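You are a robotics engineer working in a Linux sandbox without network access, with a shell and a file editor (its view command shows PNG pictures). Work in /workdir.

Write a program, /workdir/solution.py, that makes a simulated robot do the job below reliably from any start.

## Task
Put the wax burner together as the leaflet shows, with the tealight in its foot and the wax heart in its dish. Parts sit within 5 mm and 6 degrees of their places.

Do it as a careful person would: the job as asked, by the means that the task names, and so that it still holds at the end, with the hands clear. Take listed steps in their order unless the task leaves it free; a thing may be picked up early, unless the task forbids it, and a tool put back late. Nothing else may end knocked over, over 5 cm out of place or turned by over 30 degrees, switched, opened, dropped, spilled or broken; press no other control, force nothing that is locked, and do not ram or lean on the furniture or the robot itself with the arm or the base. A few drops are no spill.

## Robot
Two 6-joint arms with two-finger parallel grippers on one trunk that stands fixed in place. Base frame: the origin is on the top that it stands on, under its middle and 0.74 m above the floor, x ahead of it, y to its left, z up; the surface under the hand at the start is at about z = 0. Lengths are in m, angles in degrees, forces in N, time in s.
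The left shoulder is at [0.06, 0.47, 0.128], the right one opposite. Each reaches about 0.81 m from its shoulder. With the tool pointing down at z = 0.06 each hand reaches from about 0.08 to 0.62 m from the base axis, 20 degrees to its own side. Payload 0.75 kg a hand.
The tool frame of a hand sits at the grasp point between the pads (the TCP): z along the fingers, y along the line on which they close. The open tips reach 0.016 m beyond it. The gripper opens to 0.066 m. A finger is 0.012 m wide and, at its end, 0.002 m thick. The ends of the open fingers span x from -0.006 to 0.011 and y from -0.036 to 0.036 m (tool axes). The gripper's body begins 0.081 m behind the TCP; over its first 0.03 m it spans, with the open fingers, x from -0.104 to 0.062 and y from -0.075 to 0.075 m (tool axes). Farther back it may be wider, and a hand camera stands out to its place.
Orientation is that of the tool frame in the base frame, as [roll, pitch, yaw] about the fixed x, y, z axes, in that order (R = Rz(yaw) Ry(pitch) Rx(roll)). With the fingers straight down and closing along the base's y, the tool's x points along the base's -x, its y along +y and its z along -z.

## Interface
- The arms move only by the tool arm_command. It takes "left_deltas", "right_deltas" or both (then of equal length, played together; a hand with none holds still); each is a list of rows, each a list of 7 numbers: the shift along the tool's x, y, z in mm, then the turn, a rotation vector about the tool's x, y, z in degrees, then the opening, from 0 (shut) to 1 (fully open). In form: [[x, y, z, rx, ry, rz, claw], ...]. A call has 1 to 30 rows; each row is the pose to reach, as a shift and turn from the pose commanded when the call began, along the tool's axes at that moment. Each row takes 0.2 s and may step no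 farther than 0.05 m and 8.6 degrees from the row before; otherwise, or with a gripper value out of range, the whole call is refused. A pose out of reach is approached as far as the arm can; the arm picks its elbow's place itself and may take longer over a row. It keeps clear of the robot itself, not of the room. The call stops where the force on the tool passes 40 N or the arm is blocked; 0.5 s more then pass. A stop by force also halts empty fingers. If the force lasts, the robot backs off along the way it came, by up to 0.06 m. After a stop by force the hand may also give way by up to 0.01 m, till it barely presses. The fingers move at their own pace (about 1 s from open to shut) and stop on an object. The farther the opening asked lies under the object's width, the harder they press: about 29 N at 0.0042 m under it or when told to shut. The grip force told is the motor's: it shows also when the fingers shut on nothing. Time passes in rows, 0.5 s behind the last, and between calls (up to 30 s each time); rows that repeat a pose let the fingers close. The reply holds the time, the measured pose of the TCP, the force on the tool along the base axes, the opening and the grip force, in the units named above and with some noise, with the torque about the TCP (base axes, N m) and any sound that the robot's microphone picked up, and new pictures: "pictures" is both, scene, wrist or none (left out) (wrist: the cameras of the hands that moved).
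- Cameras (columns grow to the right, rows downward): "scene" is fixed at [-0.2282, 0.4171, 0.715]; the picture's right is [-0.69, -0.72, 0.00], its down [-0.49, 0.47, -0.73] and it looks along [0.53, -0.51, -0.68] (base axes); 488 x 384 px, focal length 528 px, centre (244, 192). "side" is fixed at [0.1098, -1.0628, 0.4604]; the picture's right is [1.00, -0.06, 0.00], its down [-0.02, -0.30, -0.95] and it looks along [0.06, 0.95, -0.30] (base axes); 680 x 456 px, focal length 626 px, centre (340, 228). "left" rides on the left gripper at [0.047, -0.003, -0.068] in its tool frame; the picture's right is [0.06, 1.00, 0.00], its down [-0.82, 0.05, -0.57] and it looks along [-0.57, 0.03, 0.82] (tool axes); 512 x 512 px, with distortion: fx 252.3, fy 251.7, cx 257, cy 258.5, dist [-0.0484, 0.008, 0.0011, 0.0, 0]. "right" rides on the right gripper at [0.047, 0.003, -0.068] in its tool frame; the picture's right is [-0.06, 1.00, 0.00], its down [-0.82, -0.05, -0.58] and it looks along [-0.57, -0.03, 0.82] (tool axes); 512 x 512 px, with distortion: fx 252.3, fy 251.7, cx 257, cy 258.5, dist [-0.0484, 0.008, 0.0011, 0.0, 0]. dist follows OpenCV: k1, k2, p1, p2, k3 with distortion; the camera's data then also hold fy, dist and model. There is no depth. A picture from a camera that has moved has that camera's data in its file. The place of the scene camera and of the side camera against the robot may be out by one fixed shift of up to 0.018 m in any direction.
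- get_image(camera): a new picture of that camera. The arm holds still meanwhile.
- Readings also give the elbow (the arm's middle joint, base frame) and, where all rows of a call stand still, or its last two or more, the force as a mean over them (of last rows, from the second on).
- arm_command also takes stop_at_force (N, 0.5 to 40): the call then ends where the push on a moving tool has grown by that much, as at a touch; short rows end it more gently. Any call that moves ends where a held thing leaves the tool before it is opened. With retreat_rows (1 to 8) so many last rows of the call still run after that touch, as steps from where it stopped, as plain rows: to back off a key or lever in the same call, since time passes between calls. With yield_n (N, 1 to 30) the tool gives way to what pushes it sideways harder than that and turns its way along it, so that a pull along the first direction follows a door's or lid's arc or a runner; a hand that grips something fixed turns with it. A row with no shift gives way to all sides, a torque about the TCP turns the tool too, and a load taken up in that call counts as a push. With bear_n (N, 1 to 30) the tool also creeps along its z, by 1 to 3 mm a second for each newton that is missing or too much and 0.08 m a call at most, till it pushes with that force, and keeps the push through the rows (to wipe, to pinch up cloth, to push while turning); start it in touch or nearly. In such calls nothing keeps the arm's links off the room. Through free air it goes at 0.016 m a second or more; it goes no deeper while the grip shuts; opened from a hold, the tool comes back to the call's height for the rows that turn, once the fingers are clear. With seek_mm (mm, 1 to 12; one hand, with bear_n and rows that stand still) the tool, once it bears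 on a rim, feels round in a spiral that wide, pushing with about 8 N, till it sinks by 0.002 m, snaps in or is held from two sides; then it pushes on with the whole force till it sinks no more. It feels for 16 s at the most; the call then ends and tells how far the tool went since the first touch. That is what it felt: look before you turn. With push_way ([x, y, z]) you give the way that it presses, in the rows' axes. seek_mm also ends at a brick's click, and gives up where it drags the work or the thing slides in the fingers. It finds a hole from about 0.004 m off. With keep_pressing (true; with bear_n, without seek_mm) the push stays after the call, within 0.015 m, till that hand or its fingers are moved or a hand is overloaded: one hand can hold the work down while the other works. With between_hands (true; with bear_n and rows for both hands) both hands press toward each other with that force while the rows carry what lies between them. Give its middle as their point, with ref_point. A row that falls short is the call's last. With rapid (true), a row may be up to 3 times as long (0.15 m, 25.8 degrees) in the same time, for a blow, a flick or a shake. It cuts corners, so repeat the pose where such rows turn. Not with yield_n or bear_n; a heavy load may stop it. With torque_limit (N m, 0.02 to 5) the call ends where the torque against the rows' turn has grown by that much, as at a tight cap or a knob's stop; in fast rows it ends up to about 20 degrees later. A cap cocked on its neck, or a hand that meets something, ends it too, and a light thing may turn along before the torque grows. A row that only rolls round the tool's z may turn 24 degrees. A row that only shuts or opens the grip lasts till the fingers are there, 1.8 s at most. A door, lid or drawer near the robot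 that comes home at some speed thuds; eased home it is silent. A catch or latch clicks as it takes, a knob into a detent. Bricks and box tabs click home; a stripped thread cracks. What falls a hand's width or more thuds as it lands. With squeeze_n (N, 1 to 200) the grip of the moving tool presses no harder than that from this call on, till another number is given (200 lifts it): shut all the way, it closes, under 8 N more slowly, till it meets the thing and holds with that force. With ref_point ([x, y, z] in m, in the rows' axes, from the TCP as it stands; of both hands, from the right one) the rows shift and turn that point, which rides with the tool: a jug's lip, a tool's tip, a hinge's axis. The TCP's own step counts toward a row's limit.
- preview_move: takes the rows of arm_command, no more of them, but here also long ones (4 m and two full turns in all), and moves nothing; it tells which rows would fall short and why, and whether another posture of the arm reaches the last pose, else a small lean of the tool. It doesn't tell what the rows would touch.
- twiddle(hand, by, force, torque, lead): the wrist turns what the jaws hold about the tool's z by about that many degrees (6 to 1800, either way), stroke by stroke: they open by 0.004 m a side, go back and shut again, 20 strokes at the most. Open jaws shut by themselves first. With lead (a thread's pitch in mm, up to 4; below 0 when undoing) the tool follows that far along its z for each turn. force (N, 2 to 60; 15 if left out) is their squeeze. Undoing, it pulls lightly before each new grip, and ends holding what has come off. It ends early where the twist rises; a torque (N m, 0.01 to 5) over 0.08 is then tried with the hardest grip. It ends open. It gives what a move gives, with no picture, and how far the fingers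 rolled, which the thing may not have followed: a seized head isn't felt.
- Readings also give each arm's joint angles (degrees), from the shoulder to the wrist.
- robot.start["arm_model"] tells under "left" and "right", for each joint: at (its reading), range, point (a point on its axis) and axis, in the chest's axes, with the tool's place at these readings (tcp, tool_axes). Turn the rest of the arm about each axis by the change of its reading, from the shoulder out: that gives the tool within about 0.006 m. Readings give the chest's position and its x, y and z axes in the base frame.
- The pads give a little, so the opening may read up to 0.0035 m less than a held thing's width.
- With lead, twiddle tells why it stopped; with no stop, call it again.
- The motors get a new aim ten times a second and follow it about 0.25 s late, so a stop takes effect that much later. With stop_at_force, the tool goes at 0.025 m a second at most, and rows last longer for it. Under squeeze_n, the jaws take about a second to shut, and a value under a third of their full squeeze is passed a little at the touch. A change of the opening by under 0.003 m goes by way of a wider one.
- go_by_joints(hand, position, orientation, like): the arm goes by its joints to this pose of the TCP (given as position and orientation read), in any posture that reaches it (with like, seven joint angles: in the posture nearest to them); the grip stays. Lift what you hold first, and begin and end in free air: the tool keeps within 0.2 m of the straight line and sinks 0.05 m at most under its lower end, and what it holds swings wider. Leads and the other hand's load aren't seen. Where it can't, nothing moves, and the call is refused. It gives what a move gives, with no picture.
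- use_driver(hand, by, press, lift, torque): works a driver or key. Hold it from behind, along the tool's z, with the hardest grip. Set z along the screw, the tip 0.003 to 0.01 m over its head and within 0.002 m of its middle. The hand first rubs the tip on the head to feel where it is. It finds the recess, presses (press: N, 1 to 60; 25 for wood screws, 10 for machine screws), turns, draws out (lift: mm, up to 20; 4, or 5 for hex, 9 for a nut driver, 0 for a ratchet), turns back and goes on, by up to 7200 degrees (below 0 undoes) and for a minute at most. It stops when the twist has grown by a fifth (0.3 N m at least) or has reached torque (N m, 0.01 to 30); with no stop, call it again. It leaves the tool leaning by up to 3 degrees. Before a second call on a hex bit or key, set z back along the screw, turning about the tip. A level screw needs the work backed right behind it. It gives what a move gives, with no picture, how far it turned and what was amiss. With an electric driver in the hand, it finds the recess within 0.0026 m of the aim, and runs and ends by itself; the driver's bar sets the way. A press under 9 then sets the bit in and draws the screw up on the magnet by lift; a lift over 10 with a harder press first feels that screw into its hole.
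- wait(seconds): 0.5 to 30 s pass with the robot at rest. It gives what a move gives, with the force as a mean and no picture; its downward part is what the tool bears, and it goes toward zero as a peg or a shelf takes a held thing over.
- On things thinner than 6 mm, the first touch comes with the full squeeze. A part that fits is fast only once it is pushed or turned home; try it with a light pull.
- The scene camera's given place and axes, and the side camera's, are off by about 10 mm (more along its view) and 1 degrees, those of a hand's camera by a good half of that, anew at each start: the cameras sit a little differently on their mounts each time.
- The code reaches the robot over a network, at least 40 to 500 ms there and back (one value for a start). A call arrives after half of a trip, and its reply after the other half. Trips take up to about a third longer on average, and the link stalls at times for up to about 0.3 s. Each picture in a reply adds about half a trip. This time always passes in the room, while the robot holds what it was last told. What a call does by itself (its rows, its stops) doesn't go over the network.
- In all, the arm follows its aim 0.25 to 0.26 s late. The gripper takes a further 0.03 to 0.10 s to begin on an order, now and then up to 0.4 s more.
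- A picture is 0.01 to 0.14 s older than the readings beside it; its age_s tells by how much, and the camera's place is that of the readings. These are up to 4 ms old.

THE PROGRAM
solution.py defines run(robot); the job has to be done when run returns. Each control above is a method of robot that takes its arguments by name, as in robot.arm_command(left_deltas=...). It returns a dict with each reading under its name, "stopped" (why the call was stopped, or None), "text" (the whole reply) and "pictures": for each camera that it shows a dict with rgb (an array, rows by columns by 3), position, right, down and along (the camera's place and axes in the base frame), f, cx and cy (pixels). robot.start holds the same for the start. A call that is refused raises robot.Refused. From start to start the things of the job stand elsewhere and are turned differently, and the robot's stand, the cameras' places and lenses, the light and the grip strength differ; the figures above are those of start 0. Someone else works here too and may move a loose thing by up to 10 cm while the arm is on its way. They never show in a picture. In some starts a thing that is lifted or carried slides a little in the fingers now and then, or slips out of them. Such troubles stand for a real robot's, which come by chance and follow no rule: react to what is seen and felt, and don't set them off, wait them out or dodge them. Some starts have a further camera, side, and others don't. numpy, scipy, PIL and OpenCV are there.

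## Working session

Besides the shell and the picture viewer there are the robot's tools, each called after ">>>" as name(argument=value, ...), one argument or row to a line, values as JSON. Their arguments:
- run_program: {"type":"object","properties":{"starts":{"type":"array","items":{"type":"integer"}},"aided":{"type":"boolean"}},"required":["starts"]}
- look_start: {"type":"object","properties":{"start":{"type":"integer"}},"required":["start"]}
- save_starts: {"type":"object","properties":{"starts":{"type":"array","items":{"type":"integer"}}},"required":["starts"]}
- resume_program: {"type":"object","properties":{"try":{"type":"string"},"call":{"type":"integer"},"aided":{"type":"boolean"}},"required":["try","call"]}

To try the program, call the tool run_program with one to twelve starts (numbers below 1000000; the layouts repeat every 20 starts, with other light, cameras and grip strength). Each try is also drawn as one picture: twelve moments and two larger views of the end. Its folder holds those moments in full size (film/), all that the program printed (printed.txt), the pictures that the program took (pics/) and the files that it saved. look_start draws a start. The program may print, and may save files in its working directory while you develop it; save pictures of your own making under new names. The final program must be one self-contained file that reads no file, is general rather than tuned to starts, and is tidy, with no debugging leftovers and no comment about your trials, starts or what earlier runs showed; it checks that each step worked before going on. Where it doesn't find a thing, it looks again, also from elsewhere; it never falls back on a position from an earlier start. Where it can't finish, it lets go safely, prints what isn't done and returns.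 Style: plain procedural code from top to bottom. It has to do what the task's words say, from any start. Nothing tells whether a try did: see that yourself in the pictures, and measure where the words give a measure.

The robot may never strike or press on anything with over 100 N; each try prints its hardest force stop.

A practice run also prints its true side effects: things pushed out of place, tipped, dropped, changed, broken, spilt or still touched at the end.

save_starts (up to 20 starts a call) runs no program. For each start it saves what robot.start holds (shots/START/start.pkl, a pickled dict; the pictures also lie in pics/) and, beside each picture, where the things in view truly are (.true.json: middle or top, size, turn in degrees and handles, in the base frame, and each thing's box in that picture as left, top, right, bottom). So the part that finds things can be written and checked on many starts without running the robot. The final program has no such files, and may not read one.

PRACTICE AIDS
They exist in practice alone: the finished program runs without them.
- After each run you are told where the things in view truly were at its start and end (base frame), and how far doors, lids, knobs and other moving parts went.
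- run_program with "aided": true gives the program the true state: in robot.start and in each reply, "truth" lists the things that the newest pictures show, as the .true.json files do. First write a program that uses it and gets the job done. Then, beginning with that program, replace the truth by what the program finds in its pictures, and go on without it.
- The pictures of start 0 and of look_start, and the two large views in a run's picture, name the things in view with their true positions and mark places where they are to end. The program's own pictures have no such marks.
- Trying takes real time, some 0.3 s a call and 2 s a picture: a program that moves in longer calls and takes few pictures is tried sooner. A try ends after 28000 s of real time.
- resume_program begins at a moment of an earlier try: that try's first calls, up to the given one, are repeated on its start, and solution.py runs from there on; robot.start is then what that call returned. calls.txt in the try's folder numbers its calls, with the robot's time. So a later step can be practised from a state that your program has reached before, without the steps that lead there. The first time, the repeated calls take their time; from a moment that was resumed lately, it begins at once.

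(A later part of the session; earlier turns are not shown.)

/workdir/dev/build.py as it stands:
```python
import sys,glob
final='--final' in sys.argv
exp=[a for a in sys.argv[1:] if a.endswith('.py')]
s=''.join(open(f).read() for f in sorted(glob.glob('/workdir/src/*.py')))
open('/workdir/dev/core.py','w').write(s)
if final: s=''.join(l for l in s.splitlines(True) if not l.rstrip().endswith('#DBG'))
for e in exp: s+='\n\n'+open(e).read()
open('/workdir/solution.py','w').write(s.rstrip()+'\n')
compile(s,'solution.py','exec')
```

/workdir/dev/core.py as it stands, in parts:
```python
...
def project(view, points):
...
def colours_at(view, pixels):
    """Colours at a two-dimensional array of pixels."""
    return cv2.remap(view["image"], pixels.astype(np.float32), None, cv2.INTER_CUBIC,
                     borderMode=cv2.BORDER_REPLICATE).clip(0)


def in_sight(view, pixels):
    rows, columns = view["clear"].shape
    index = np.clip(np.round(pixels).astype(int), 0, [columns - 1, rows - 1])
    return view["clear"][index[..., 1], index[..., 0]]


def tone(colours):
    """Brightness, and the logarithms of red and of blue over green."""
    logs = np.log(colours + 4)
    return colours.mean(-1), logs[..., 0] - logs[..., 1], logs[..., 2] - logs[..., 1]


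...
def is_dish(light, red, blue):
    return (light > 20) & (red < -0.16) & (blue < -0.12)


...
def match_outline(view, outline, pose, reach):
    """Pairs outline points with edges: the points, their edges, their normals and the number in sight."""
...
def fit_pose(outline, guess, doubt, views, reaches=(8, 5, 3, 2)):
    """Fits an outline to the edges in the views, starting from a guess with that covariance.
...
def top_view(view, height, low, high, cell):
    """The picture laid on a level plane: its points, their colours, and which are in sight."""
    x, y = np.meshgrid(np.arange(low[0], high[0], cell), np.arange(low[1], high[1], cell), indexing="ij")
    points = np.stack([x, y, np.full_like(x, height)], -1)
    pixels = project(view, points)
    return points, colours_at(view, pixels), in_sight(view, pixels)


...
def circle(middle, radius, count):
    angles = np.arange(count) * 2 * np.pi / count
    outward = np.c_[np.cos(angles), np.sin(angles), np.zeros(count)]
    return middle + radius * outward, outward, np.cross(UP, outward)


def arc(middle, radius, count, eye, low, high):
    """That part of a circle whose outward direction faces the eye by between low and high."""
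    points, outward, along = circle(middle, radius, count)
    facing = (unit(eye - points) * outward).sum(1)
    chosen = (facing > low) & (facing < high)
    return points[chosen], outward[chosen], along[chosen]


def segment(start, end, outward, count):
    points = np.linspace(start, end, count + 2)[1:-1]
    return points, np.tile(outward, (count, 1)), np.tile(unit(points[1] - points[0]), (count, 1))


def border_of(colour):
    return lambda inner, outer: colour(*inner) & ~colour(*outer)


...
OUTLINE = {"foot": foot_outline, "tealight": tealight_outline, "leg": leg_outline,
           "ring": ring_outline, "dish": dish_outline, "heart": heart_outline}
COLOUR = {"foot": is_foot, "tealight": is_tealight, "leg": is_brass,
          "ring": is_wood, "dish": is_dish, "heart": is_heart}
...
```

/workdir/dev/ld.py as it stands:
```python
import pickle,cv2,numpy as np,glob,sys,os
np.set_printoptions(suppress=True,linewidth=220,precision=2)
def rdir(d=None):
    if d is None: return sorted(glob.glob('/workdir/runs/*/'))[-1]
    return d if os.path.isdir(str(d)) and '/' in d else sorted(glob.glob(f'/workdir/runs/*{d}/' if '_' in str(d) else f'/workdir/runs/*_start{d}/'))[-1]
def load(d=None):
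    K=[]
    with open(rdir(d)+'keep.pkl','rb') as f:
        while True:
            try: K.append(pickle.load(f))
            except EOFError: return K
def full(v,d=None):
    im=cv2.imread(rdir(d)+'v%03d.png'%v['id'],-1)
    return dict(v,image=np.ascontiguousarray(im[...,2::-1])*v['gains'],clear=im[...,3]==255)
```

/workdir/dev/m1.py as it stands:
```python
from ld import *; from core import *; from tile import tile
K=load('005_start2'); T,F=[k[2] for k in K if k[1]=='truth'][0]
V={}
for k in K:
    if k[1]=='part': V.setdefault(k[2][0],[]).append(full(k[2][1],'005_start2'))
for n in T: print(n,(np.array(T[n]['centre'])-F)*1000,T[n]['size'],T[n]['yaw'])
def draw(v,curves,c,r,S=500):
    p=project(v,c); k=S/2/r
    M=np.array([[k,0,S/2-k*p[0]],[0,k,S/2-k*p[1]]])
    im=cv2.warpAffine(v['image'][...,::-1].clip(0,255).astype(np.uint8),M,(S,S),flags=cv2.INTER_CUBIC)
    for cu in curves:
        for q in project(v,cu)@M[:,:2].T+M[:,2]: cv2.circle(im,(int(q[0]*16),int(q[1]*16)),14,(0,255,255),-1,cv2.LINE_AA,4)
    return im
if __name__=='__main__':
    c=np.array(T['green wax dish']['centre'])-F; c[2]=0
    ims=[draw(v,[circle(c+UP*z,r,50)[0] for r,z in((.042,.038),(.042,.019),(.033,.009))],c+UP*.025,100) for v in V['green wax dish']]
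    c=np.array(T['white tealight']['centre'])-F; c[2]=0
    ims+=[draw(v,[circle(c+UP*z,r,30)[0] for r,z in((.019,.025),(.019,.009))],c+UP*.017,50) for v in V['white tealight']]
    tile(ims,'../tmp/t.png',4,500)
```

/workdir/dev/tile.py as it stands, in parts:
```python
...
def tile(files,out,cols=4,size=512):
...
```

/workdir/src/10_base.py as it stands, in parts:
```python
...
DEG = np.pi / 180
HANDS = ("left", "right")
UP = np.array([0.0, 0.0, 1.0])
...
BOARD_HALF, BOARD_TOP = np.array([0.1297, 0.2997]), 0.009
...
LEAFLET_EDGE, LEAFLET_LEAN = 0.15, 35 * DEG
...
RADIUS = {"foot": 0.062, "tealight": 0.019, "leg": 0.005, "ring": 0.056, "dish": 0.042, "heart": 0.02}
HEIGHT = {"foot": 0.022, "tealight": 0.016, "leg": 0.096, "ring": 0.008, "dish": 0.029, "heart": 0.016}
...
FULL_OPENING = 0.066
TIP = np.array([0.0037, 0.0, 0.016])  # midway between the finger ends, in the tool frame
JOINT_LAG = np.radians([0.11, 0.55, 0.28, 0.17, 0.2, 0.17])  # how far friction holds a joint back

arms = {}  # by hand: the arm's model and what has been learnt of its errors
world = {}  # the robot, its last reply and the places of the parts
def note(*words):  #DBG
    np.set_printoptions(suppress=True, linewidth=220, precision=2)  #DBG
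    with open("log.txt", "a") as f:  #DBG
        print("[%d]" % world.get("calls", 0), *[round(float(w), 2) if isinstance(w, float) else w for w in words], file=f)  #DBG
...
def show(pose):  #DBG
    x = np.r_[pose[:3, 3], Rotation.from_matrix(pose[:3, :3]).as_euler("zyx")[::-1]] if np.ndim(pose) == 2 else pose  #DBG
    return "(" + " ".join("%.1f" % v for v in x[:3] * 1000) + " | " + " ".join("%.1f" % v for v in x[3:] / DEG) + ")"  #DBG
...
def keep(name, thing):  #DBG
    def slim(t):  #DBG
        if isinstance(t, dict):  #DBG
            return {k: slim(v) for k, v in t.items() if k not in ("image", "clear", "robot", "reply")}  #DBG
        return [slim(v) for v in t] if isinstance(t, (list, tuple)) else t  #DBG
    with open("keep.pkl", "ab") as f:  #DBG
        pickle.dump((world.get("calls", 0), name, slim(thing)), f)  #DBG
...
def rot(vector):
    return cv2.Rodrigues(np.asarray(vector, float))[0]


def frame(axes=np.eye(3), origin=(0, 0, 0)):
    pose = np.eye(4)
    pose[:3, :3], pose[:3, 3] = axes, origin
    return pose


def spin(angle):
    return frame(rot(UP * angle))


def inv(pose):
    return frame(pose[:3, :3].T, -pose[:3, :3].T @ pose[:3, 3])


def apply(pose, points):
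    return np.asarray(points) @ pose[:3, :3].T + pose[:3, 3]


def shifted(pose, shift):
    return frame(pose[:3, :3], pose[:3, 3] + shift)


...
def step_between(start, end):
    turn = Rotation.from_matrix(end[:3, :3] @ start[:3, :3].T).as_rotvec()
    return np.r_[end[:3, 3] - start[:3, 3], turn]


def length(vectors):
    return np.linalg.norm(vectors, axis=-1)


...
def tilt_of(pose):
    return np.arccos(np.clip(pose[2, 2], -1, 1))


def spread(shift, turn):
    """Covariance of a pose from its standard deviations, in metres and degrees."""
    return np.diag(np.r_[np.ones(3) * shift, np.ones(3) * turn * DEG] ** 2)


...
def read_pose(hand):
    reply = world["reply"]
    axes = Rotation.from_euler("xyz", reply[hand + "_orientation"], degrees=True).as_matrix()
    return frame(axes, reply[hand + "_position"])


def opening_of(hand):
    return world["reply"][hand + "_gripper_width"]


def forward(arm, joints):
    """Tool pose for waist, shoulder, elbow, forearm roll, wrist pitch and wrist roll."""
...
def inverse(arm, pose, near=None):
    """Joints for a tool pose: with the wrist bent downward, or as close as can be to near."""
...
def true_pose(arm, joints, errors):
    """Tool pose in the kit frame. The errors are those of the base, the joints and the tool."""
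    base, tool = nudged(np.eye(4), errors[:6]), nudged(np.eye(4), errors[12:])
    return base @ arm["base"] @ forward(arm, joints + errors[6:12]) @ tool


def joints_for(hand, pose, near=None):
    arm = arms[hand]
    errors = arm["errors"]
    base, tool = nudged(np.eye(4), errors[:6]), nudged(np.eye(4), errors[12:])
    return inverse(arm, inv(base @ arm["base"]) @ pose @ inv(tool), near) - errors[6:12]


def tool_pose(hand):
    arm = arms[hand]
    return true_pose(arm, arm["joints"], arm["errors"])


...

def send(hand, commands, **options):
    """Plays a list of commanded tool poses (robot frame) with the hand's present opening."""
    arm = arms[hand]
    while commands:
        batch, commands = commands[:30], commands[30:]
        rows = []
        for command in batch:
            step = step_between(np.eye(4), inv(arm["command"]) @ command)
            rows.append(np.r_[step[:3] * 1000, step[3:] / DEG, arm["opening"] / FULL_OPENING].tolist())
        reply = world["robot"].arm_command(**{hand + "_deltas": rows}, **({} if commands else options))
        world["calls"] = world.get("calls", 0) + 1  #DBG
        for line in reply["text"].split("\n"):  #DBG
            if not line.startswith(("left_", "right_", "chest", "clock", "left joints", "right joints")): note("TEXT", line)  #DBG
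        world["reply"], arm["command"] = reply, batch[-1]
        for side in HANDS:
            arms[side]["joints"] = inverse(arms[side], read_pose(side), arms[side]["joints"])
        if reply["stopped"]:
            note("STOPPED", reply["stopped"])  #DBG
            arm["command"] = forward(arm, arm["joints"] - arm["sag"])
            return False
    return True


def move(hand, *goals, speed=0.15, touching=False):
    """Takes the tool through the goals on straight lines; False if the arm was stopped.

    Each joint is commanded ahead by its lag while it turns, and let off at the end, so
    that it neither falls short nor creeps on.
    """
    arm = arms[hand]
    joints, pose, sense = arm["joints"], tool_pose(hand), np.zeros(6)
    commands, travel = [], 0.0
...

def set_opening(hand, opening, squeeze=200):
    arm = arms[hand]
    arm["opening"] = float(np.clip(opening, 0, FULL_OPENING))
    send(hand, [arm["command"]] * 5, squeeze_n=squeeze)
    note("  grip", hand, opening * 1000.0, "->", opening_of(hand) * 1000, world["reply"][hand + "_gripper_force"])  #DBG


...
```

>>> run_program(
  starts=[11,4],
  aided=true,
)

```text
start 11: the program ran to its end; ended at 135 s after 53 calls; force stops 0; side effects: none; picture: runs/010_start11/film.png
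truly, at the start (base frame, m): white tealight middle [0.136, 0.165, 0.014], turned -27.0 degrees; brass leg middle [0.203, 0.12, 0.058], turned -90.0 degrees; brass leg middle [0.203, 0.175, 0.058], turned -90.0 degrees; brass leg middle [0.203, 0.23, 0.058], turned -90.0 degrees; wooden ring middle [0.323, 0.175, 0.027], turned -60.0 degrees; green wax dish middle [0.338, -0.253, 0.024], turned 34.0 degrees; large pink wax heart middle [0.156, -0.155, 0.017], turned 180.0 degrees; burner foot middle [0.273, -0.01, 0.02], turned -90.0 degrees; wax burner board middle [0.273, -0.01, 0.013], turned -90.0 degrees; wax burner leaflet middle [0.527, 0.046, 0.133], turned -92.0 degrees
truly, at the end (base frame, m): white tealight middle [0.136, 0.165, 0.014], turned -27.0 degrees; brass leg middle [0.203, 0.12, 0.058], turned -90.0 degrees; brass leg middle [0.203, 0.175, 0.058], turned -90.0 degrees; brass leg middle [0.203, 0.23, 0.058], turned -90.0 degrees; wooden ring middle [0.323, 0.175, 0.027], turned -60.0 degrees; green wax dish middle [0.338, -0.253, 0.024], turned 34.0 degrees; large pink wax heart middle [0.156, -0.155, 0.017], turned 180.0 degrees; burner foot middle [0.273, -0.01, 0.02], turned -90.0 degrees; wax burner board middle [0.273, -0.01, 0.013], turned -90.0 degrees; wax burner leaflet middle [0.527, 0.046, 0.133], turned -92.0 degrees

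start 4: the program ran to its end; ended at 142 s after 52 calls; force stops 0; side effects: none; picture: runs/010_start4/film.png
truly, at the start (base frame, m): white tealight middle [0.285, -0.136, 0.017], turned 89.0 degrees; brass leg middle [0.203, 0.12, 0.058], turned -90.0 degrees; brass leg middle [0.203, 0.175, 0.058], turned -90.0 degrees; brass leg middle [0.203, 0.23, 0.058], turned -90.0 degrees; wooden ring middle [0.323, 0.175, 0.027], turned -60.0 degrees; green wax dish middle [0.284, -0.215, 0.024], turned 175.0 degrees; large pink wax heart middle [0.409, -0.09, 0.015], turned -97.0 degrees; burner foot middle [0.273, -0.01, 0.02], turned -90.0 degrees; wax burner board middle [0.273, -0.01, 0.013], turned -90.0 degrees; wax burner leaflet middle [0.533, -0.01, 0.133], turned -90.0 degrees
truly, at the end (base frame, m): white tealight middle [0.285, -0.136, 0.017], turned 89.0 degrees; brass leg middle [0.203, 0.12, 0.058], turned -90.0 degrees; brass leg middle [0.203, 0.175, 0.058], turned -90.0 degrees; brass leg middle [0.203, 0.23, 0.058], turned -90.0 degrees; wooden ring middle [0.323, 0.175, 0.027], turned -60.0 degrees; green wax dish middle [0.284, -0.215, 0.024], turned 175.0 degrees; large pink wax heart middle [0.409, -0.09, 0.015], turned -97.0 degrees; burner foot middle [0.273, -0.01, 0.02], turned -90.0 degrees; wax burner board middle [0.273, -0.01, 0.013], turned -90.0 degrees; wax burner leaflet middle [0.533, -0.01, 0.133], turned -90.0 degrees
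```

```bash
cd /workdir/dev; head -8 ../runs/010_start11/log.txt | cut -c1-250; cat > mv.py <<'E'
from ld import *; from core import *
for d in sys.argv[1:]:
  for h in HANDS:
    M=[t for c,n,t in load(d) if n=='move' and t[0]==h][1:]
    if len(M)<15: continue
    arm=dict(shoulder=np.array([.06,.47 if h=='left' else -.47,.128]),links=np.array([.306,.3,.2]))
    def J(q): P=forward(arm,q); return np.array([step_between(P,forward(arm,q+e)) for e in 1e-6*np.eye(6)]).T/1e-6
    y=np.array([m[1]+m[4]-JOINT_LAG*m[2] for m in M])/DEG; S=np.array([m[2] for m in M]); tr=np.array([m[3] for m in M])
    for name,sel in(('long',tr>.2),('short',tr<.2)):
        out=[]
        for j in range(6):
            A=np.c_[np.ones(sel.sum()),-S[sel,j]]; x=np.linalg.lstsq(A,y[sel,j],rcond=None)[0]; out.append([*x,(y[sel,j]-A@x).std()])
        print(d,h,name,'sag,lag,sd',*np.array(out).T)
    C=[]
    for m in M:
        c=J(m[7])@m[1]; C.append(rot(-UP*m[7][0])@c[:3]*1000)
    C=np.array(C)
    for k in range(4): print('  cart(rad,lat,z)',k,C[k::4].mean(0),C[k::4].std(0))
E
python3 mv.py 11 4
```

```text
[2]   move right (310.0 -360.0 240.0 | -180.0 0.0 160.0) miss (-1.5 -0.4 0.5 | 1.1 -0.3 0.1) F [0.5, -1.0, 0.9] w 66.0
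[3]   move left (310.0 360.0 240.0 | 180.0 0.0 -160.0) miss (-0.3 -0.2 0.3 | -0.4 -0.2 -0.1) F [-0.4, 0.5, -0.1] w 66.0
[3] (310.0 360.0 240.0 | 180.0 0.0 -160.0) clock: 13.7
left_position: [0.3095, 0.36, 0.2382]
left_orientation: [-179.9, -0.5, 159.9]
left_ft_force: [-1.2, -0.2, -1.1]
left_wrist_torque: [-0.08, -0.09, 0.0]
left_gripper_width: 0.066
11 left long sag,lag,sd [-0.02  0.7   0.52  0.04  0.04 -0.05] [0.14 0.5  0.43 0.14 0.23 0.16] [0.13 0.14 0.14 0.13 0.13 0.21]
11 left short sag,lag,sd [ 0.02  0.49  0.44  0.01  0.05 -0.01] [0.16 0.49 0.33 0.16 0.15 0.17] [0.1  0.25 0.13 0.14 0.13 0.18]
  cart(rad,lat,z) 0 [-1.89  0.01 -8.46] [0.74 0.93 1.73]
  cart(rad,lat,z) 1 [-1.58  0.08 -5.27] [0.58 0.92 1.69]
  cart(rad,lat,z) 2 [-1.93  0.08 -8.02] [0.55 0.63 1.36]
  cart(rad,lat,z) 3 [-1.34  0.1  -4.61] [0.67 0.31 1.37]
4 left long sag,lag,sd [-0.    0.66  0.51 -0.03  0.04 -0.03] [0.11 0.44 0.42 0.12 0.22 0.04] [0.08 0.16 0.16 0.14 0.14 0.22]
4 left short sag,lag,sd [ 0.07  0.54  0.51  0.    0.02 -0.03] [0.19 0.44 0.39 0.16 0.18 0.19] [0.06 0.23 0.13 0.12 0.15 0.18]
  cart(rad,lat,z) 0 [-1.47 -0.49 -8.07] [0.75 0.48 2.3 ]
  cart(rad,lat,z) 1 [-1.14 -0.17 -5.43] [0.48 0.57 1.85]
  cart(rad,lat,z) 2 [-1.94 -0.18 -8.66] [0.45 0.41 1.5 ]
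  cart(rad,lat,z) 3 [-1.21 -0.49 -4.82] [0.75 0.43 1.14]
```

```bash
cd /workdir/dev; python3 - <<'E'
from ld import *; from core import *
for d in('11','4'):
    M=[t for c,n,t in load(d) if n=='move' and t[0]=='left'][1:]
    y=np.array([m[1]+m[4]-JOINT_LAG*m[2] for m in M])/DEG; S=np.array([m[2] for m in M]); Q=np.array([m[7] for m in M]); tr=np.array([m[3] for m in M])
    r=.306*np.cos(Q[:,1])+.3*np.cos(Q[:,1]+Q[:,2]); 
    for j in(1,2):
      for sg in (1,-1):
        sel=S[:,j]*sg>.5
        A=np.c_[np.ones(len(M)),r-.35,tr<.2][sel]; x=np.linalg.lstsq(A,y[sel,j],rcond=None)[0]; print(d,j,sg,sel.sum(),x,(y[sel,j]-A@x).std().round(2))
    print(np.c_[r,S[:,1],y[:,1],S[:,2],y[:,2]][:16].T)
E
```

```text
11 1 1 5 [ 0.23 -0.87  0.  ] 0.07
11 1 -1 43 [ 1.33  2.65 -0.3 ] 0.2
11 2 1 29 [ 0.08 -0.34  0.02] 0.14
11 2 -1 19 [ 0.94 -0.02 -0.17] 0.12
[[ 0.31  0.31  0.31  0.31  0.3   0.3   0.3   0.3   0.28  0.28  0.28  0.28  0.36  0.36  0.36  0.36]
 [ 1.   -1.   -1.   -1.   -1.   -1.   -1.   -1.   -1.   -1.   -1.   -1.    1.   -1.   -1.   -1.  ]
 [ 0.28  0.97  1.32  0.93  1.1   0.75  1.07  0.67  1.13  0.63  1.02  0.63  0.19  1.13  1.34  1.14]
 [-1.    1.   -1.    1.   -1.    1.   -1.    1.    1.    1.   -1.    1.   -1.    1.   -1.    1.  ]
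 [ 0.86  0.22  0.71  0.15  0.87  0.08  0.83  0.12 -0.02  0.17  0.92  0.12  0.88  0.08  0.82  0.06]]
4 1 1 6 [ 0.26 -1.38 -0.26] 0.07
4 1 -1 42 [ 1.22  2.58 -0.21] 0.19
4 2 1 29 [0.11 0.51 0.02] 0.12
4 2 -1 19 [ 0.92  1.17 -0.  ] 0.13
[[ 0.31  0.31  0.31  0.31  0.3   0.3   0.3   0.3   0.28  0.28  0.28  0.28  0.36  0.36  0.36  0.36]
 [ 1.   -1.   -1.   -1.   -1.   -1.   -1.   -1.   -1.   -1.   -1.   -1.    1.   -1.   -1.   -1.  ]
 [ 0.28  0.9   1.29  0.83  0.9   0.64  0.99  0.66  1.12  0.7   1.12  0.73  0.33  1.23  1.32  1.08]
 [-1.    1.   -1.    1.   -1.    1.   -1.    1.    1.    1.   -1.    1.   -1.    1.   -1.    1.  ]
 [ 0.8  -0.11  0.86 -0.06  0.72 -0.12  0.89  0.18 -0.14  0.14  0.83  0.22  0.88  0.19  1.05 -0.03]]
```

```bash
cd /workdir && python3 - <<'E'
s=open('src/10_base.py').read()
s=s.replace('''JOINT_LAG = np.radians([0.11, 0.55, 0.28, 0.17, 0.2, 0.17])  # how far friction holds a joint back
''','''JOINT_LAG = np.radians([0.13, 0.52, 0.41, 0.15, 0.2, 0.16])  # how far friction holds a joint back
JOINT_SAG = np.radians([0, 0.75, 0.51, 0, 0.04, 0])  # how far the arm's weight bends it
JOINT_STIFFNESS = np.array([43, 265, 227, 78, 37, 10.4])  # N m a radian
''')
a=s.index('def move('); b=s.index('def set_opening')
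s=s[:a]+'''def way_through(hand, joints, goals, stride):
    """Joint angles along straight lines from these joints through the goals."""
    arm, way = arms[hand], []
    for goal in goals:
        first, last = joints, joints_for(hand, goal)
        origin = true_pose(arm, first, arm["errors"])[:3, 3]
        shift = goal[:3, 3] - origin
        count = int(max(length(shift) / stride, np.abs(last - first).sum() / (7.5 * DEG))) + 1
        for share in np.r_[0.2, 1:count + 1] / count:
            axes = true_pose(arm, first + share * (last - first), arm["errors"])[:3, :3]
            joints = joints_for(hand, frame(axes, origin + share * shift), joints)
            way.append(joints)
    return way


def command_for(arm, joints, sense):
    """The pose to command so that the joints, turning in this sense, get there in spite of sag and lag."""
    load = np.ones(6)
    load[1] = arm["links"][:2] @ np.cos(np.cumsum(joints[1:3])) / 0.35
    return forward(arm, joints - arm["sag"] + load * (JOINT_LAG * sense - JOINT_SAG))


def move(hand, *goals, speed=0.15, touching=False):
    """Takes the tool through the goals on straight lines; False if the arm was stopped."""
    arm = arms[hand]
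    joints, sense, commands, travel = arm["joints"], np.zeros(6), [], 0.0
    for ahead in way_through(hand, joints, goals, 0.2 * speed):
        sense = np.clip(sense + (ahead - joints) / (0.05 * DEG), -1, 1)
        joints, travel = ahead, travel + length(ahead - joints)
        commands.append(command_for(arm, joints, sense))
    arrived = send(hand, commands + commands[-1:] * 3 + [command_for(arm, joints, 0)])
    arm["doubt"][12:, 12:] += spread(0.0003, 0.06) * min(travel, 1.0)
    keep("move", (hand, arm["joints"] - joints, sense, travel, arm["sag"].copy(), touching, goals, joints))  #DBG
    note("  move", hand, show(goals[-1]), "miss", show(step_between(goals[-1], tool_pose(hand))), "F", world["reply"][hand + "_ft_force"], "w", opening_of(hand) * 1000)  #DBG
    if arrived and not touching:
        arm["sag"] += [0.05, 0.25, 0.2, 0.05, 0.1, 0.05] * np.clip(arm["joints"] - joints, -0.4 * DEG, 0.4 * DEG)
    return arrived


def take_command(hand):
    """Gives the commanded pose outright, as all later moves are told relative to it."""
    pose = arms[hand]["command"]
    angles = Rotation.from_matrix(pose[:3, :3]).as_euler("xyz", degrees=True)
    take_reply(world["robot"].go_by_joints(hand=hand, position=pose[:3, 3].tolist(), orientation=angles.tolist(),
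                                           like=world["reply"][hand + "_joint angles"]))


'''+s[b:]
a=s.index('def send('); b=s.index('def way_through')
s=s[:a]+'''def take_reply(reply):
    world["reply"] = reply
    for hand, arm in arms.items():
        arm["joints"] = inverse(arm, read_pose(hand), arm["joints"])
    world["calls"] = world.get("calls", 0) + 1  #DBG
    for line in reply["text"].split("\\n"):  #DBG
        if not line.startswith(("left_", "right_", "chest", "clock", "left joints", "right joints")): note("TEXT", line)  #DBG


def send(hand, commands, **options):
    """Plays a list of commanded tool poses (robot frame) with the hand's present opening."""
    arm = arms[hand]
    while commands:
        batch, commands = commands[:30], commands[30:]
        steps = [step_between(np.eye(4), inv(arm["command"]) @ command) for command in batch]
        rows = [np.r_[step[:3] * 1000, step[3:] / DEG, arm["opening"] / FULL_OPENING].tolist() for step in steps]
        take_reply(world["robot"].arm_command(**{hand + "_deltas": rows}, **options))
        if world["reply"]["stopped"]:
            arm["command"] = read_pose(hand)
            return False
        arm["command"] = batch[-1]
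    return True


'''+s[b:]
open('src/10_base.py','w').write(s)
E
cat > src/30_find.py <<'E'
# ---------------------------------------------------------------- finding the parts

def kind_of(name):
    return name.split()[0]


def ground_at(points):
    return BOARD_TOP * (np.abs(points[..., :2]) < BOARD_HALF).all(-1)


def middle_of(name):
    return apply(world["parts"][name], UP * HEIGHT[kind_of(name)] / 2)


def fit_part(kind, guess, views, doubt=spread(0.004, 5), reaches=(14, 8, 5, 3, 2)):
    """A part's pose near a guess, and the share of its outline that the views bear out."""
    pose, _, counts, shares = fit_pose(OUTLINE[kind], guess, doubt, views, reaches)
    return pose, np.mean(shares * np.minimum(counts / 15, 1))


def patches(kind, view):
    """The patches of a kind's colour that a view shows in front of the leaflet, each as its points."""
    cell, height = 0.002, BOARD_TOP + (RADIUS[kind] if kind == "leg" else 0.8 * HEIGHT[kind])
    points, colours, seen = top_view(view, height, (-0.3, -0.46), (LEAFLET_EDGE + 0.02, 0.46), cell)
    mask = (COLOUR[kind](*tone(colours)) & seen).astype(np.uint8)
    width = {"leg": 3, "ring": 5}.get(kind, 7)
    mask = cv2.morphologyEx(cv2.medianBlur(mask, 3), cv2.MORPH_OPEN, np.ones((width, width), np.uint8))
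    _, labels, stats, _ = cv2.connectedComponentsWithStats(mask)
    area = 2 * RADIUS[kind] * max(HEIGHT[kind], 1.5 * RADIUS[kind])
    misfit = np.abs(np.log(stats[1:, 4] * cell ** 2 / area))
    return [points[labels == index + 1] for index in np.argsort(misfit)[:6] if misfit[index] < 1.3]


def guesses(kind, patch):
    """The ways in which a part could lie to make this patch."""
    middle = patch.mean(0) * [1, 1, 0]
    middle = middle + UP * ground_at(middle)
    if kind != "leg":
        turns = {"heart": range(0, 360, 45), "ring": range(0, 120, 12), "foot": range(-60, 60, 15)}.get(kind, [0])
        return [shifted(spin(turn * DEG), middle) for turn in turns]
    way = np.linalg.svd(patch - patch.mean(0), full_matrices=False)[2][0]
    poses = []
    for along in (way, -way):
        end = middle + along * ((patch - middle) @ along).min()
        poses.append(frame(origin=end + along * RADIUS[kind]))
        poses.append(frame(rot(np.cross(UP, along) * np.pi / 2), end + UP * RADIUS[kind]))
    return poses


def spot(name, view):
    """The pose that best explains a patch of the part's colour, and how well; other parts are left out."""
    kind = kind_of(name)
    others = [middle_of(other) for other in world["parts"] if other != name and kind_of(other) == kind]
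    doubt = spread(np.array([0.01, 0.01, 0.003]), np.array([10, 10, 20]))
    fits = [fit_part(kind, guess, [view], doubt, (8, 5, 3, 2)) for patch in patches(kind, view)
            for guess in guesses(kind, patch)]
    fits = [fit for fit in fits if all(length(apply(fit[0], UP * HEIGHT[kind] / 2) - m) > 0.02 for m in others)]
    return max(fits, key=lambda fit: fit[1], default=(None, 0.0))


E
python3 dev/build.py; cd dev; export OMP_NUM_THREADS=1; cat > sp.py <<'E'
from ld import *; import core; from core import *; import time
core.note=lambda *a:None
N={'tealight':'white tealight','dish':'green wax dish','heart':'large pink wax heart','ring':'wooden ring','foot':'burner foot'}
world['parts']={}
for d in sys.argv[1:]:
    K=load(d); T,F=[k[2] for k in K if k[1]=='truth'][0]; T={t['name']:t for t in T}
    V=[full(t,d) for c,n,t in K if n=='survey']
    for k,n in N.items():
        t0=time.time(); out=[]
        for v in V:
            P,s=spot(k,v)
            if P is None: out.append('-'); continue
            e=length(apply(P,UP*HEIGHT[k]/2)-(np.array(T[n]['centre'])-F))*1000
            y=(np.arctan2(P[1,0],P[0,0])/DEG-T[n]['yaw']-90)
            out.append('%.2f/%d/t%d'%(s,e,tilt_of(P)/DEG)+('/y%d'%((y+180)%360-180) if k=='heart' else '/y%d'%((y+60)%120-60) if k in('ring','foot') else ''))
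        print(d,k,'t',T[n]['tilt'],*out,'%.1fs'%((time.time()-t0)/len(V)))
E
python3 sp.py 008_start1 008_start3 008_start7 008_start11 008_start13
```

```text
008_start1 tealight t 0 1.00/0/t1 1.00/1/t1 1.00/0/t0 1.00/0/t1 0.07/77/t2 0.40/81/t23 1.00/1/t1 1.00/0/t1 - 1.00/0/t2 0.42/257/t6 0.33/245/t7 0.0s
008_start1 dish t 15 0.75/11/t11 0.72/4/t16 - - - - - - 0.55/9/t15 0.49/8/t15 0.00/7/t7 0.34/6/t16 0.0s
008_start1 heart t 0 - 0.96/3/t2/y0 - - - - - - 0.93/0/t4/y0 - - 0.73/1/t4/y-2 0.1s
008_start1 ring t 0 - 0.06/29/t7/y50 0.78/11/t2/y0 0.91/1/t2/y0 0.84/1/t1/y0 0.82/2/t1/y0 0.70/10/t0/y0 0.79/11/t1/y0 - - - - 0.2s
008_start1 foot t 0 1.00/0/t0/y0 0.98/0/t0/y0 0.99/0/t0/y0 0.68/0/t0/y12 0.00/38/t0/y15 0.01/39/t0/y-30 1.00/0/t0/y0 0.99/0/t0/y0 1.00/0/t0/y0 0.99/1/t0/y0 - 0.11/38/t13/y-44 0.2s
008_start3 tealight t 0 0.30/143/t13 1.00/1/t1 - 1.00/0/t2 0.05/189/t1 0.42/200/t26 - 1.00/0/t2 0.40/93/t16 1.00/1/t2 - 0.30/158/t3 0.0s
008_start3 dish t 0 0.78/1/t1 0.81/1/t1 0.00/29/t0 - - - 0.78/0/t0 0.76/2/t6 0.81/3/t8 1.00/0/t2 0.82/1/t5 0.64/3/t8 0.0s
008_start3 heart t 23 - 0.70/5/t23/y2 - - - - - - 0.65/5/t24/y0 - - - 0.1s
008_start3 ring t 0 - 0.06/30/t6/y50 0.92/0/t0/y0 0.94/1/t1/y0 0.87/1/t1/y0 0.87/3/t1/y0 0.74/34/t1/y-46 0.78/10/t0/y0 - - - - 0.2s
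008_start3 foot t 0 1.00/0/t0/y0 1.00/0/t0/y0 0.97/0/t0/y0 1.00/0/t0/y0 0.54/5/t4/y3 1.00/0/t0/y0 0.68/5/t5/y9 1.00/1/t0/y0 1.00/0/t0/y0 0.08/21/t11/y-32 - - 0.2s
008_start7 tealight t 28 0.42/7/t15 0.30/310/t6 1.00/6/t27 0.43/320/t23 0.07/299/t0 0.35/307/t19 1.00/10/t28 0.74/10/t16 1.00/8/t28 0.43/314/t16 0.40/376/t38 - 0.0s
008_start7 dish t 0 0.81/5/t2 0.80/1/t1 - - - - - - 0.30/5/t12 0.74/3/t8 0.89/0/t12 0.83/3/t7 0.0s
008_start7 heart t 0 - 0.83/7/t4/y-15 - - - - - - 0.87/3/t2/y0 - - 0.92/0/t3/y0 0.1s
008_start7 ring t 0 0.81/0/t0/y0 0.87/0/t0/y0 0.86/2/t1/y0 0.88/0/t1/y0 0.88/10/t2/y0 0.20/25/t23/y34 0.83/4/t0/y0 0.90/5/t0/y0 - 0.81/11/t2/y0 - - 0.2s
008_start7 foot t 0 1.00/0/t0/y0 0.99/0/t0/y0 0.27/21/t12/y29 1.00/0/t0/y0 - 0.30/30/t11/y44 1.00/0/t0/y0 1.00/0/t0/y0 1.00/0/t0/y0 1.00/0/t0/y0 0.31/10/t10/y0 0.49/5/t13/y9 0.2s
008_start11 tealight t 24 0.42/297/t18 0.28/323/t22 1.00/5/t23 0.42/419/t23 0.28/5/t6 0.72/4/t22 0.95/191/t4 0.55/5/t14 - 0.43/400/t32 0.43/423/t10 0.22/424/t10 0.0s
008_start11 dish t 0 0.86/1/t0 0.86/1/t0 - - - - - - 0.30/12/t5 0.71/1/t13 1.00/0/t1 0.69/0/t4 0.0s
008_start11 heart t 0 - 0.93/3/t2/y-3 0.86/1/t4/y0 - - - - 0.78/1/t2/y-1 0.98/2/t5/y0 - 0.95/0/t5/y0 0.95/1/t2/y-1 0.1s
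008_start11 ring t 0 0.19/21/t17/y-19 0.09/26/t18/y58 0.83/5/t1/y0 0.93/1/t1/y0 0.82/1/t0/y0 0.82/7/t1/y0 0.80/6/t0/y0 0.82/5/t0/y0 - - - - 0.2s
008_start11 foot t 0 1.00/0/t0/y0 1.00/0/t0/y0 1.00/0/t0/y0 1.00/0/t0/y0 0.00/43/t1/y-54 0.43/5/t5/y10 1.00/0/t0/y0 1.00/0/t0/y0 1.00/0/t0/y0 1.00/0/t0/y0 - 0.28/23/t9/y-21 0.2s
008_start13 tealight t 0 0.97/1/t1 0.97/1/t3 0.93/0/t2 0.55/271/t38 - - 1.00/0/t1 0.95/341/t5 0.95/0/t2 0.33/282/t16 0.36/295/t7 0.52/290/t13 0.0s
008_start13 dish t 0 0.77/0/t2 0.78/1/t0 - - - - 0.51/3/t5 0.82/0/t6 0.68/0/t4 0.94/0/t1 0.79/3/t14 0.79/1/t6 0.0s
008_start13 heart t 0 - 0.64/1/t9/y-1 0.92/4/t1/y-5 - - 0.59/4/t22/y-4 0.80/1/t3/y-4 - 0.74/0/t7/y1 - - - 0.1s
008_start13 ring t 0 - - - 0.94/1/t0/y0 0.89/1/t2/y0 0.82/2/t0/y0 0.65/11/t0/y0 0.71/10/t0/y0 - - - - 0.1s
008_start13 foot t 0 0.99/0/t0/y0 1.00/0/t0/y0 1.00/0/t0/y0 1.00/0/t0/y0 0.28/21/t1/y25 0.21/31/t12/y44 0.99/0/t0/y0 0.99/0/t0/y0 0.20/31/t11/y-43 0.77/3/t6/y5 - - 0.2s
```

```bash
cd /workdir/dev; export OMP_NUM_THREADS=1; cat > ov.py <<'E'
from ld import *; import core; from core import *; from tile import tile
core.note=lambda *a:None; core.keep=lambda *a:None
def overlay(v,kind,P,S=400,zoom=1.4,reach=2,centre=None,r=None):
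    c=apply(P,UP*HEIGHT[kind]/2) if centre is None else centre; p=project(v,c)
    r=r or max(25,zoom*max(RADIUS[kind],HEIGHT[kind]/2)*252/max(.03,apply(inv(v['camera']),c)[2])); k=S/2/r
    M=np.array([[k,0,S/2-k*p[0]],[0,k,S/2-k*p[1]]])
    im=cv2.warpAffine(v['image'][...,::-1].clip(0,255).astype(np.uint8),M,(S,S),flags=cv2.INTER_CUBIC)
    def dots(px,col):
        for q in px@M[:,:2].T+M[:,2]: cv2.circle(im,(int(q[0]*16),int(q[1]*16)),16,col,-1,cv2.LINE_AA,4)
    for e in OUTLINE[kind](apply(inv(P),v['camera'][:3,3])): dots(project(v,apply(P,e[0])),(0,255,255))
    dots(match_outline(v,OUTLINE[kind],P,reach)[1],(255,0,0))
    cv2.putText(im,'%s v%d'%(kind,v['id']),(4,14),0,.5,(0,0,255))
    return im
E
python3 - <<'E'
from ov import *
world['parts']={}; ims=[]
for d,k,i in(('008_start11','tealight',6),('008_start13','tealight',7),('008_start1','ring',2),('008_start1','ring',7),('008_start1','dish',0),('008_start3','dish',0),('008_start7','dish',10),('008_start7','tealight',6),('008_start13','heart',1),('008_start3','heart',8),('008_start1','dish',11),('008_start13','tealight',3)):
    v=[full(t,d) for c,n,t in load(d) if n=='survey'][i]; P,s=spot(k,v); print(k,show(P),s); ims.append(overlay(v,k,P))
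tile(ims,'../tmp/t.png',4,400)
E
```

```text
tealight (52.2 204.5 7.8 | -4.6 -1.6 -14.2) 0.95
tealight (53.9 201.7 7.6 | -2.8 4.5 0.4) 0.95
ring (55.9 187.5 13.5 | 1.3 -2.5 30.3) 0.7835820895522388
ring (48.5 195.2 18.1 | 1.1 0.2 29.7) 0.7920792079207921
dish (5.3 -293.2 8.9 | 12.0 0.5 -15.6) 0.746268656716418
dish (56.3 -250.6 8.7 | -0.3 1.0 -1.7) 0.7777777777777778
dish (17.4 -228.9 9.0 | 3.5 11.8 2.1) 0.89
tealight (-132.8 109.5 1.4 | -1.4 -28.9 -3.0) 1.0
heart (-164.0 7.8 0.2 | 0.9 -9.4 55.0) 0.6379310344827587
heart (-132.6 -225.1 3.0 | 5.2 -23.8 138.5) 0.6515151515151515
dish (12.5 -302.4 2.0 | 16.2 -2.4 -15.0) 0.34
tealight (149.5 -56.4 -0.1 | -6.5 38.5 -1.0) 0.5490196078431373
```

View /workdir/tmp/t.png

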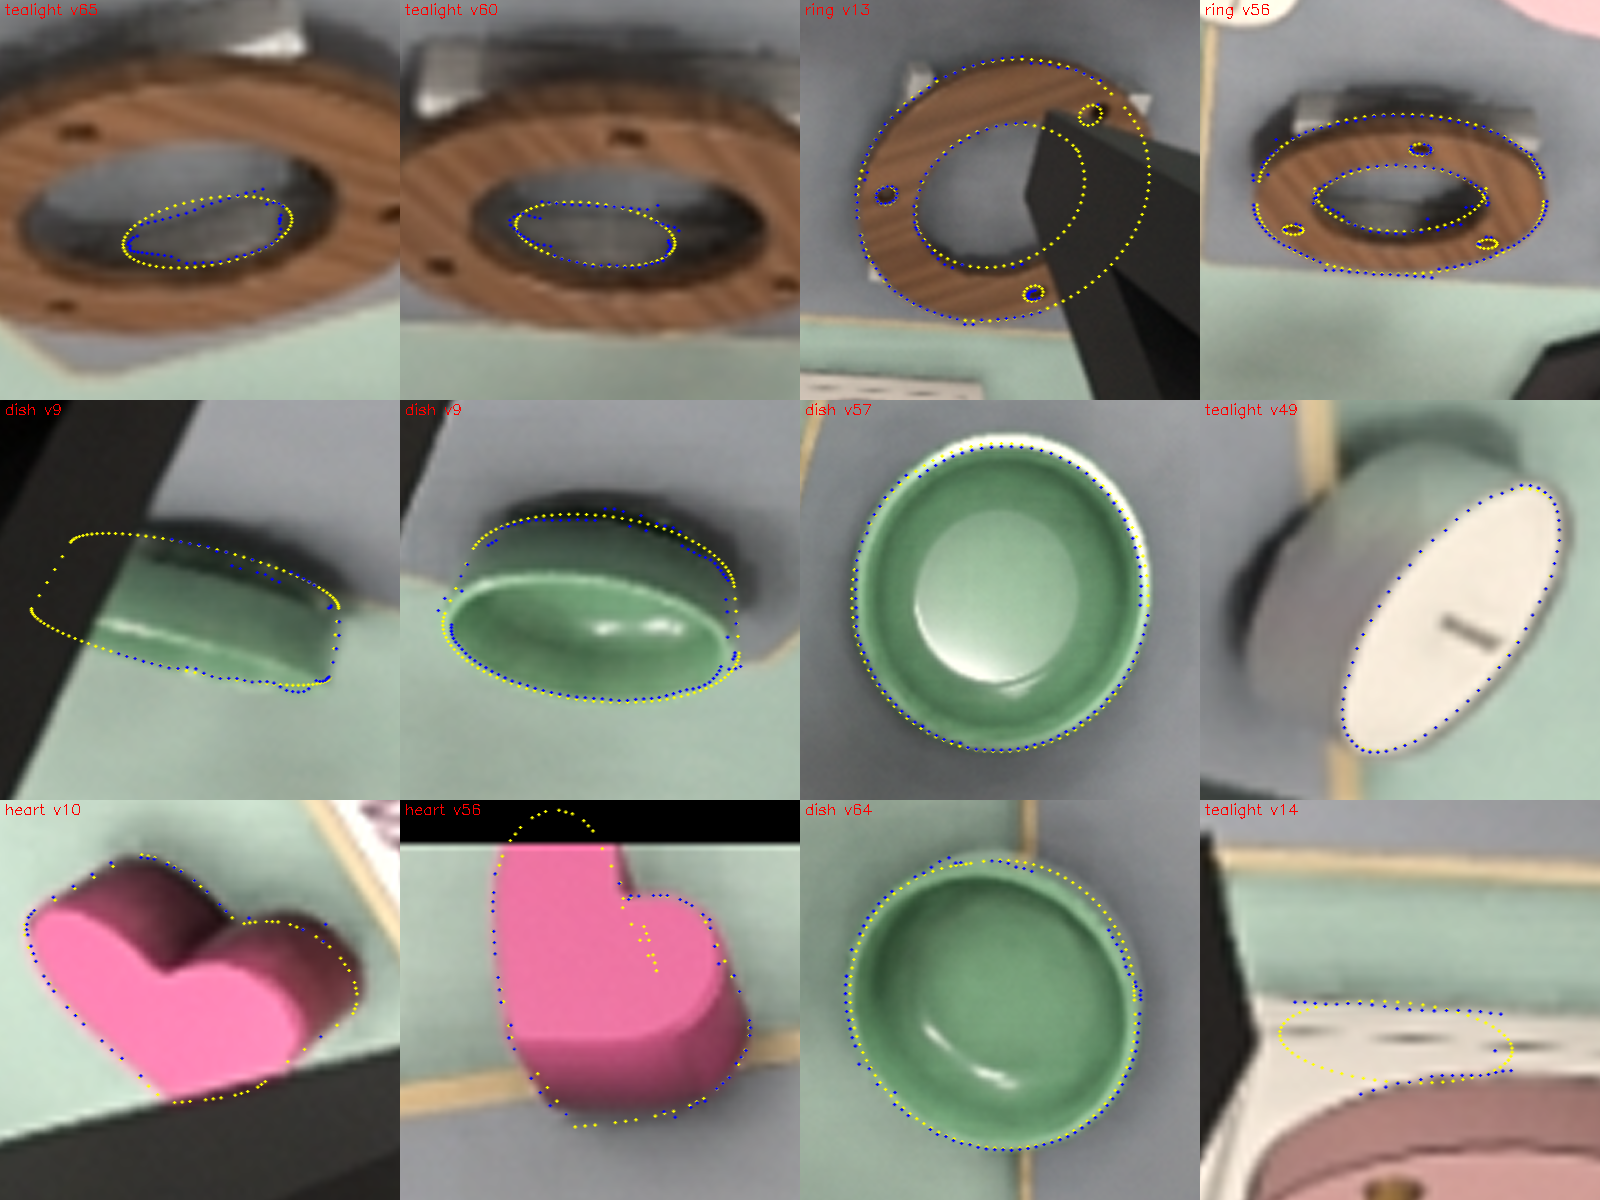

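```bash
cd /workdir/dev; export OMP_NUM_THREADS=1; python3 - <<'E'
from ov import *
for d in('008_start1','008_start3','008_start7','008_start11','008_start13'):
    K=load(d); T,F=[k[2] for k in K if k[1]=='truth'][0]; T={t['name']:t for t in T}
    V=[full(t,d) for c,n,t in K if n=='survey']
    def samp(pts):
        C=[]
        for v in V:
            px=project(v,pts[None]); C.append(colours_at(v,px)[in_sight(v,px)])
        return tone(np.vstack(C))
    tab=np.vstack([segment([x,-.3,0],[x,.3,0],UP,60)[0] for x in(-.15,.143)]+[segment([-.1,y,0],[.1,y,0],UP,30)[0] for y in(-.36,.33)])
    l,r,b=samp(tab); o=['table',np.percentile(r+b,[3,10,50])]
    c=np.array(T['green wax dish']['centre'])-F
    if not T['green wax dish']['tilt']:
        l,r,b=samp(circle(c+UP*.0145,.04,50)[0]); o+=['rim',np.percentile(r+b,[10,50,80,90])]
    l,r,b=samp(circle(np.array(T['white tealight']['centre'])-F+UP*.008,.009,20)[0]); o+=['tea',np.percentile(l,[5,50,95]).round(),np.percentile(r,[5,95]),np.percentile(b,[5,95])]
    l,r,b=samp(circle(UP*.009,.085,50)[0]); o+=['mat',np.percentile(l,[10,50,90]).round(),np.percentile(b,[10,90])]
    print(*o)
import m1
c=np.array(m1.T['green wax dish']['centre'])-m1.F; c[2]=.009
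from scipy.optimize import least_squares
def fitc(r,z,lo,hi,rule,V,c):
    x=np.array([r,z])
    for it in range(3):
        Ms=[match_outline(v,lambda eye:[(*arc(UP*x[1],x[0],100,eye,lo,hi),rule)],frame(origin=c),2.5) for v in V]
        def res(y): return np.concatenate([((h-project(v,c+p*[y[0]/x[0],y[0]/x[0],0]+UP*y[1]))*n).sum(1) for v,(p,h,n,_) in zip(V,Ms)])
        s=least_squares(res,x,loss='cauchy',f_scale=.5,x_scale=1e-3); x=s.x
    print(x*1000,[(len(m[0]),int(m[3])) for m in Ms],np.median(abs(s.fun)).round(2))
V=m1.V['green wax dish']+m1.V['white tealight'][2:3]+m1.V['large pink wax heart'][2:]
fitc(.042,.028,-1,0,border_of(is_dish),V,c)
fitc(.0385,.008,.35,1,border_of(is_dish),V,c)
fitc(.0385,.01,.35,1,lambda i,o:(i[1]+i[2]<-.15)&(i[0]>1.15*o[0]),V,c)
fitc(.0385,.029,0,1,lambda i,o:is_dish(*i)&(i[0]<.9*o[0]),V,c)
fitc(.042,.027,0.4,1,lambda i,o:is_dish(*i)&(i[0]>1.1*o[0]),V,c)
E
```

```text
table [-0.45 -0.2  -0.19] tea [174. 225. 251.] [0.04 0.07] [-0.09 -0.07] mat [139. 158. 188.] [0.01 0.03]
table [-0.22 -0.2  -0.19] rim [-0.49 -0.42 -0.35 -0.31] tea [185. 220. 230.] [0.04 0.07] [-0.09 -0.06] mat [132. 144. 158.] [0.01 0.03]
table [-0.24 -0.21 -0.19] rim [-0.5  -0.42 -0.32 -0.29] tea [129. 232. 246.] [0.04 0.07] [-0.08 -0.05] mat [130. 146. 159.] [0.01 0.03]
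table [-0.22 -0.2  -0.18] rim [-0.5  -0.43 -0.36 -0.31] tea [125. 224. 235.] [0.02 0.08] [-0.08 -0.05] mat [141. 157. 191.] [0.   0.03]
table [-0.41 -0.2  -0.18] rim [-0.49 -0.43 -0.36 -0.32] tea [243. 255. 256.] [0.03 0.04] [-0.06 -0.02] mat [140. 166. 186.] [0.01 0.03]
white tealight [  29. -107.   17.] [0.038, 0.038, 0.016] -51.0
brass leg [-70. 240.  58.] [0.01, 0.01, 0.096] -90.0
wooden ring [ 50. 185.  27.] [0.112, 0.112, 0.008] -60.0
green wax dish [  -7. -221.   24.] [0.084, 0.084, 0.029] 118.0
large pink wax heart [ -99. -274.   17.] [0.035, 0.03, 0.016] 86.0
wax burner leaflet [246. -57. 133.] [0.42, 0.193, 0.265] -90.0
burner foot [-0. -0. 20.] [0.124, 0.124, 0.022] -90.0
wax burner board [-0. -0. 13.] [0.6, 0.26, 0.026] -90.0
[42.11 27.89] [(74, 79), (84, 88), (66, 66), (62, 62), (62, 62), (59, 59), (9, 9), (55, 58), (5, 6), (28, 28), (20, 27)] 0.39
[35.7  5.2] [(0, 0), (0, 0), (0, 0), (0, 0), (13, 24), (19, 28), (0, 18), (21, 28), (13, 23), (7, 14), (22, 33)] 0.66
[40.03 11.2 ] [(0, 0), (0, 0), (0, 0), (0, 0), (21, 23), (26, 27), (0, 18), (25, 28), (18, 22), (14, 14), (32, 33)] 0.23
[38.91 29.98] [(24, 24), (0, 0), (23, 23), (26, 29), (38, 39), (29, 41), (23, 27), (42, 42), (12, 25), (19, 20), (28, 31)] 0.34
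[42.62 29.35] [(0, 0), (0, 0), (0, 0), (0, 0), (18, 21), (25, 25), (15, 15), (24, 26), (20, 21), (13, 13), (22, 22)] 0.29
```

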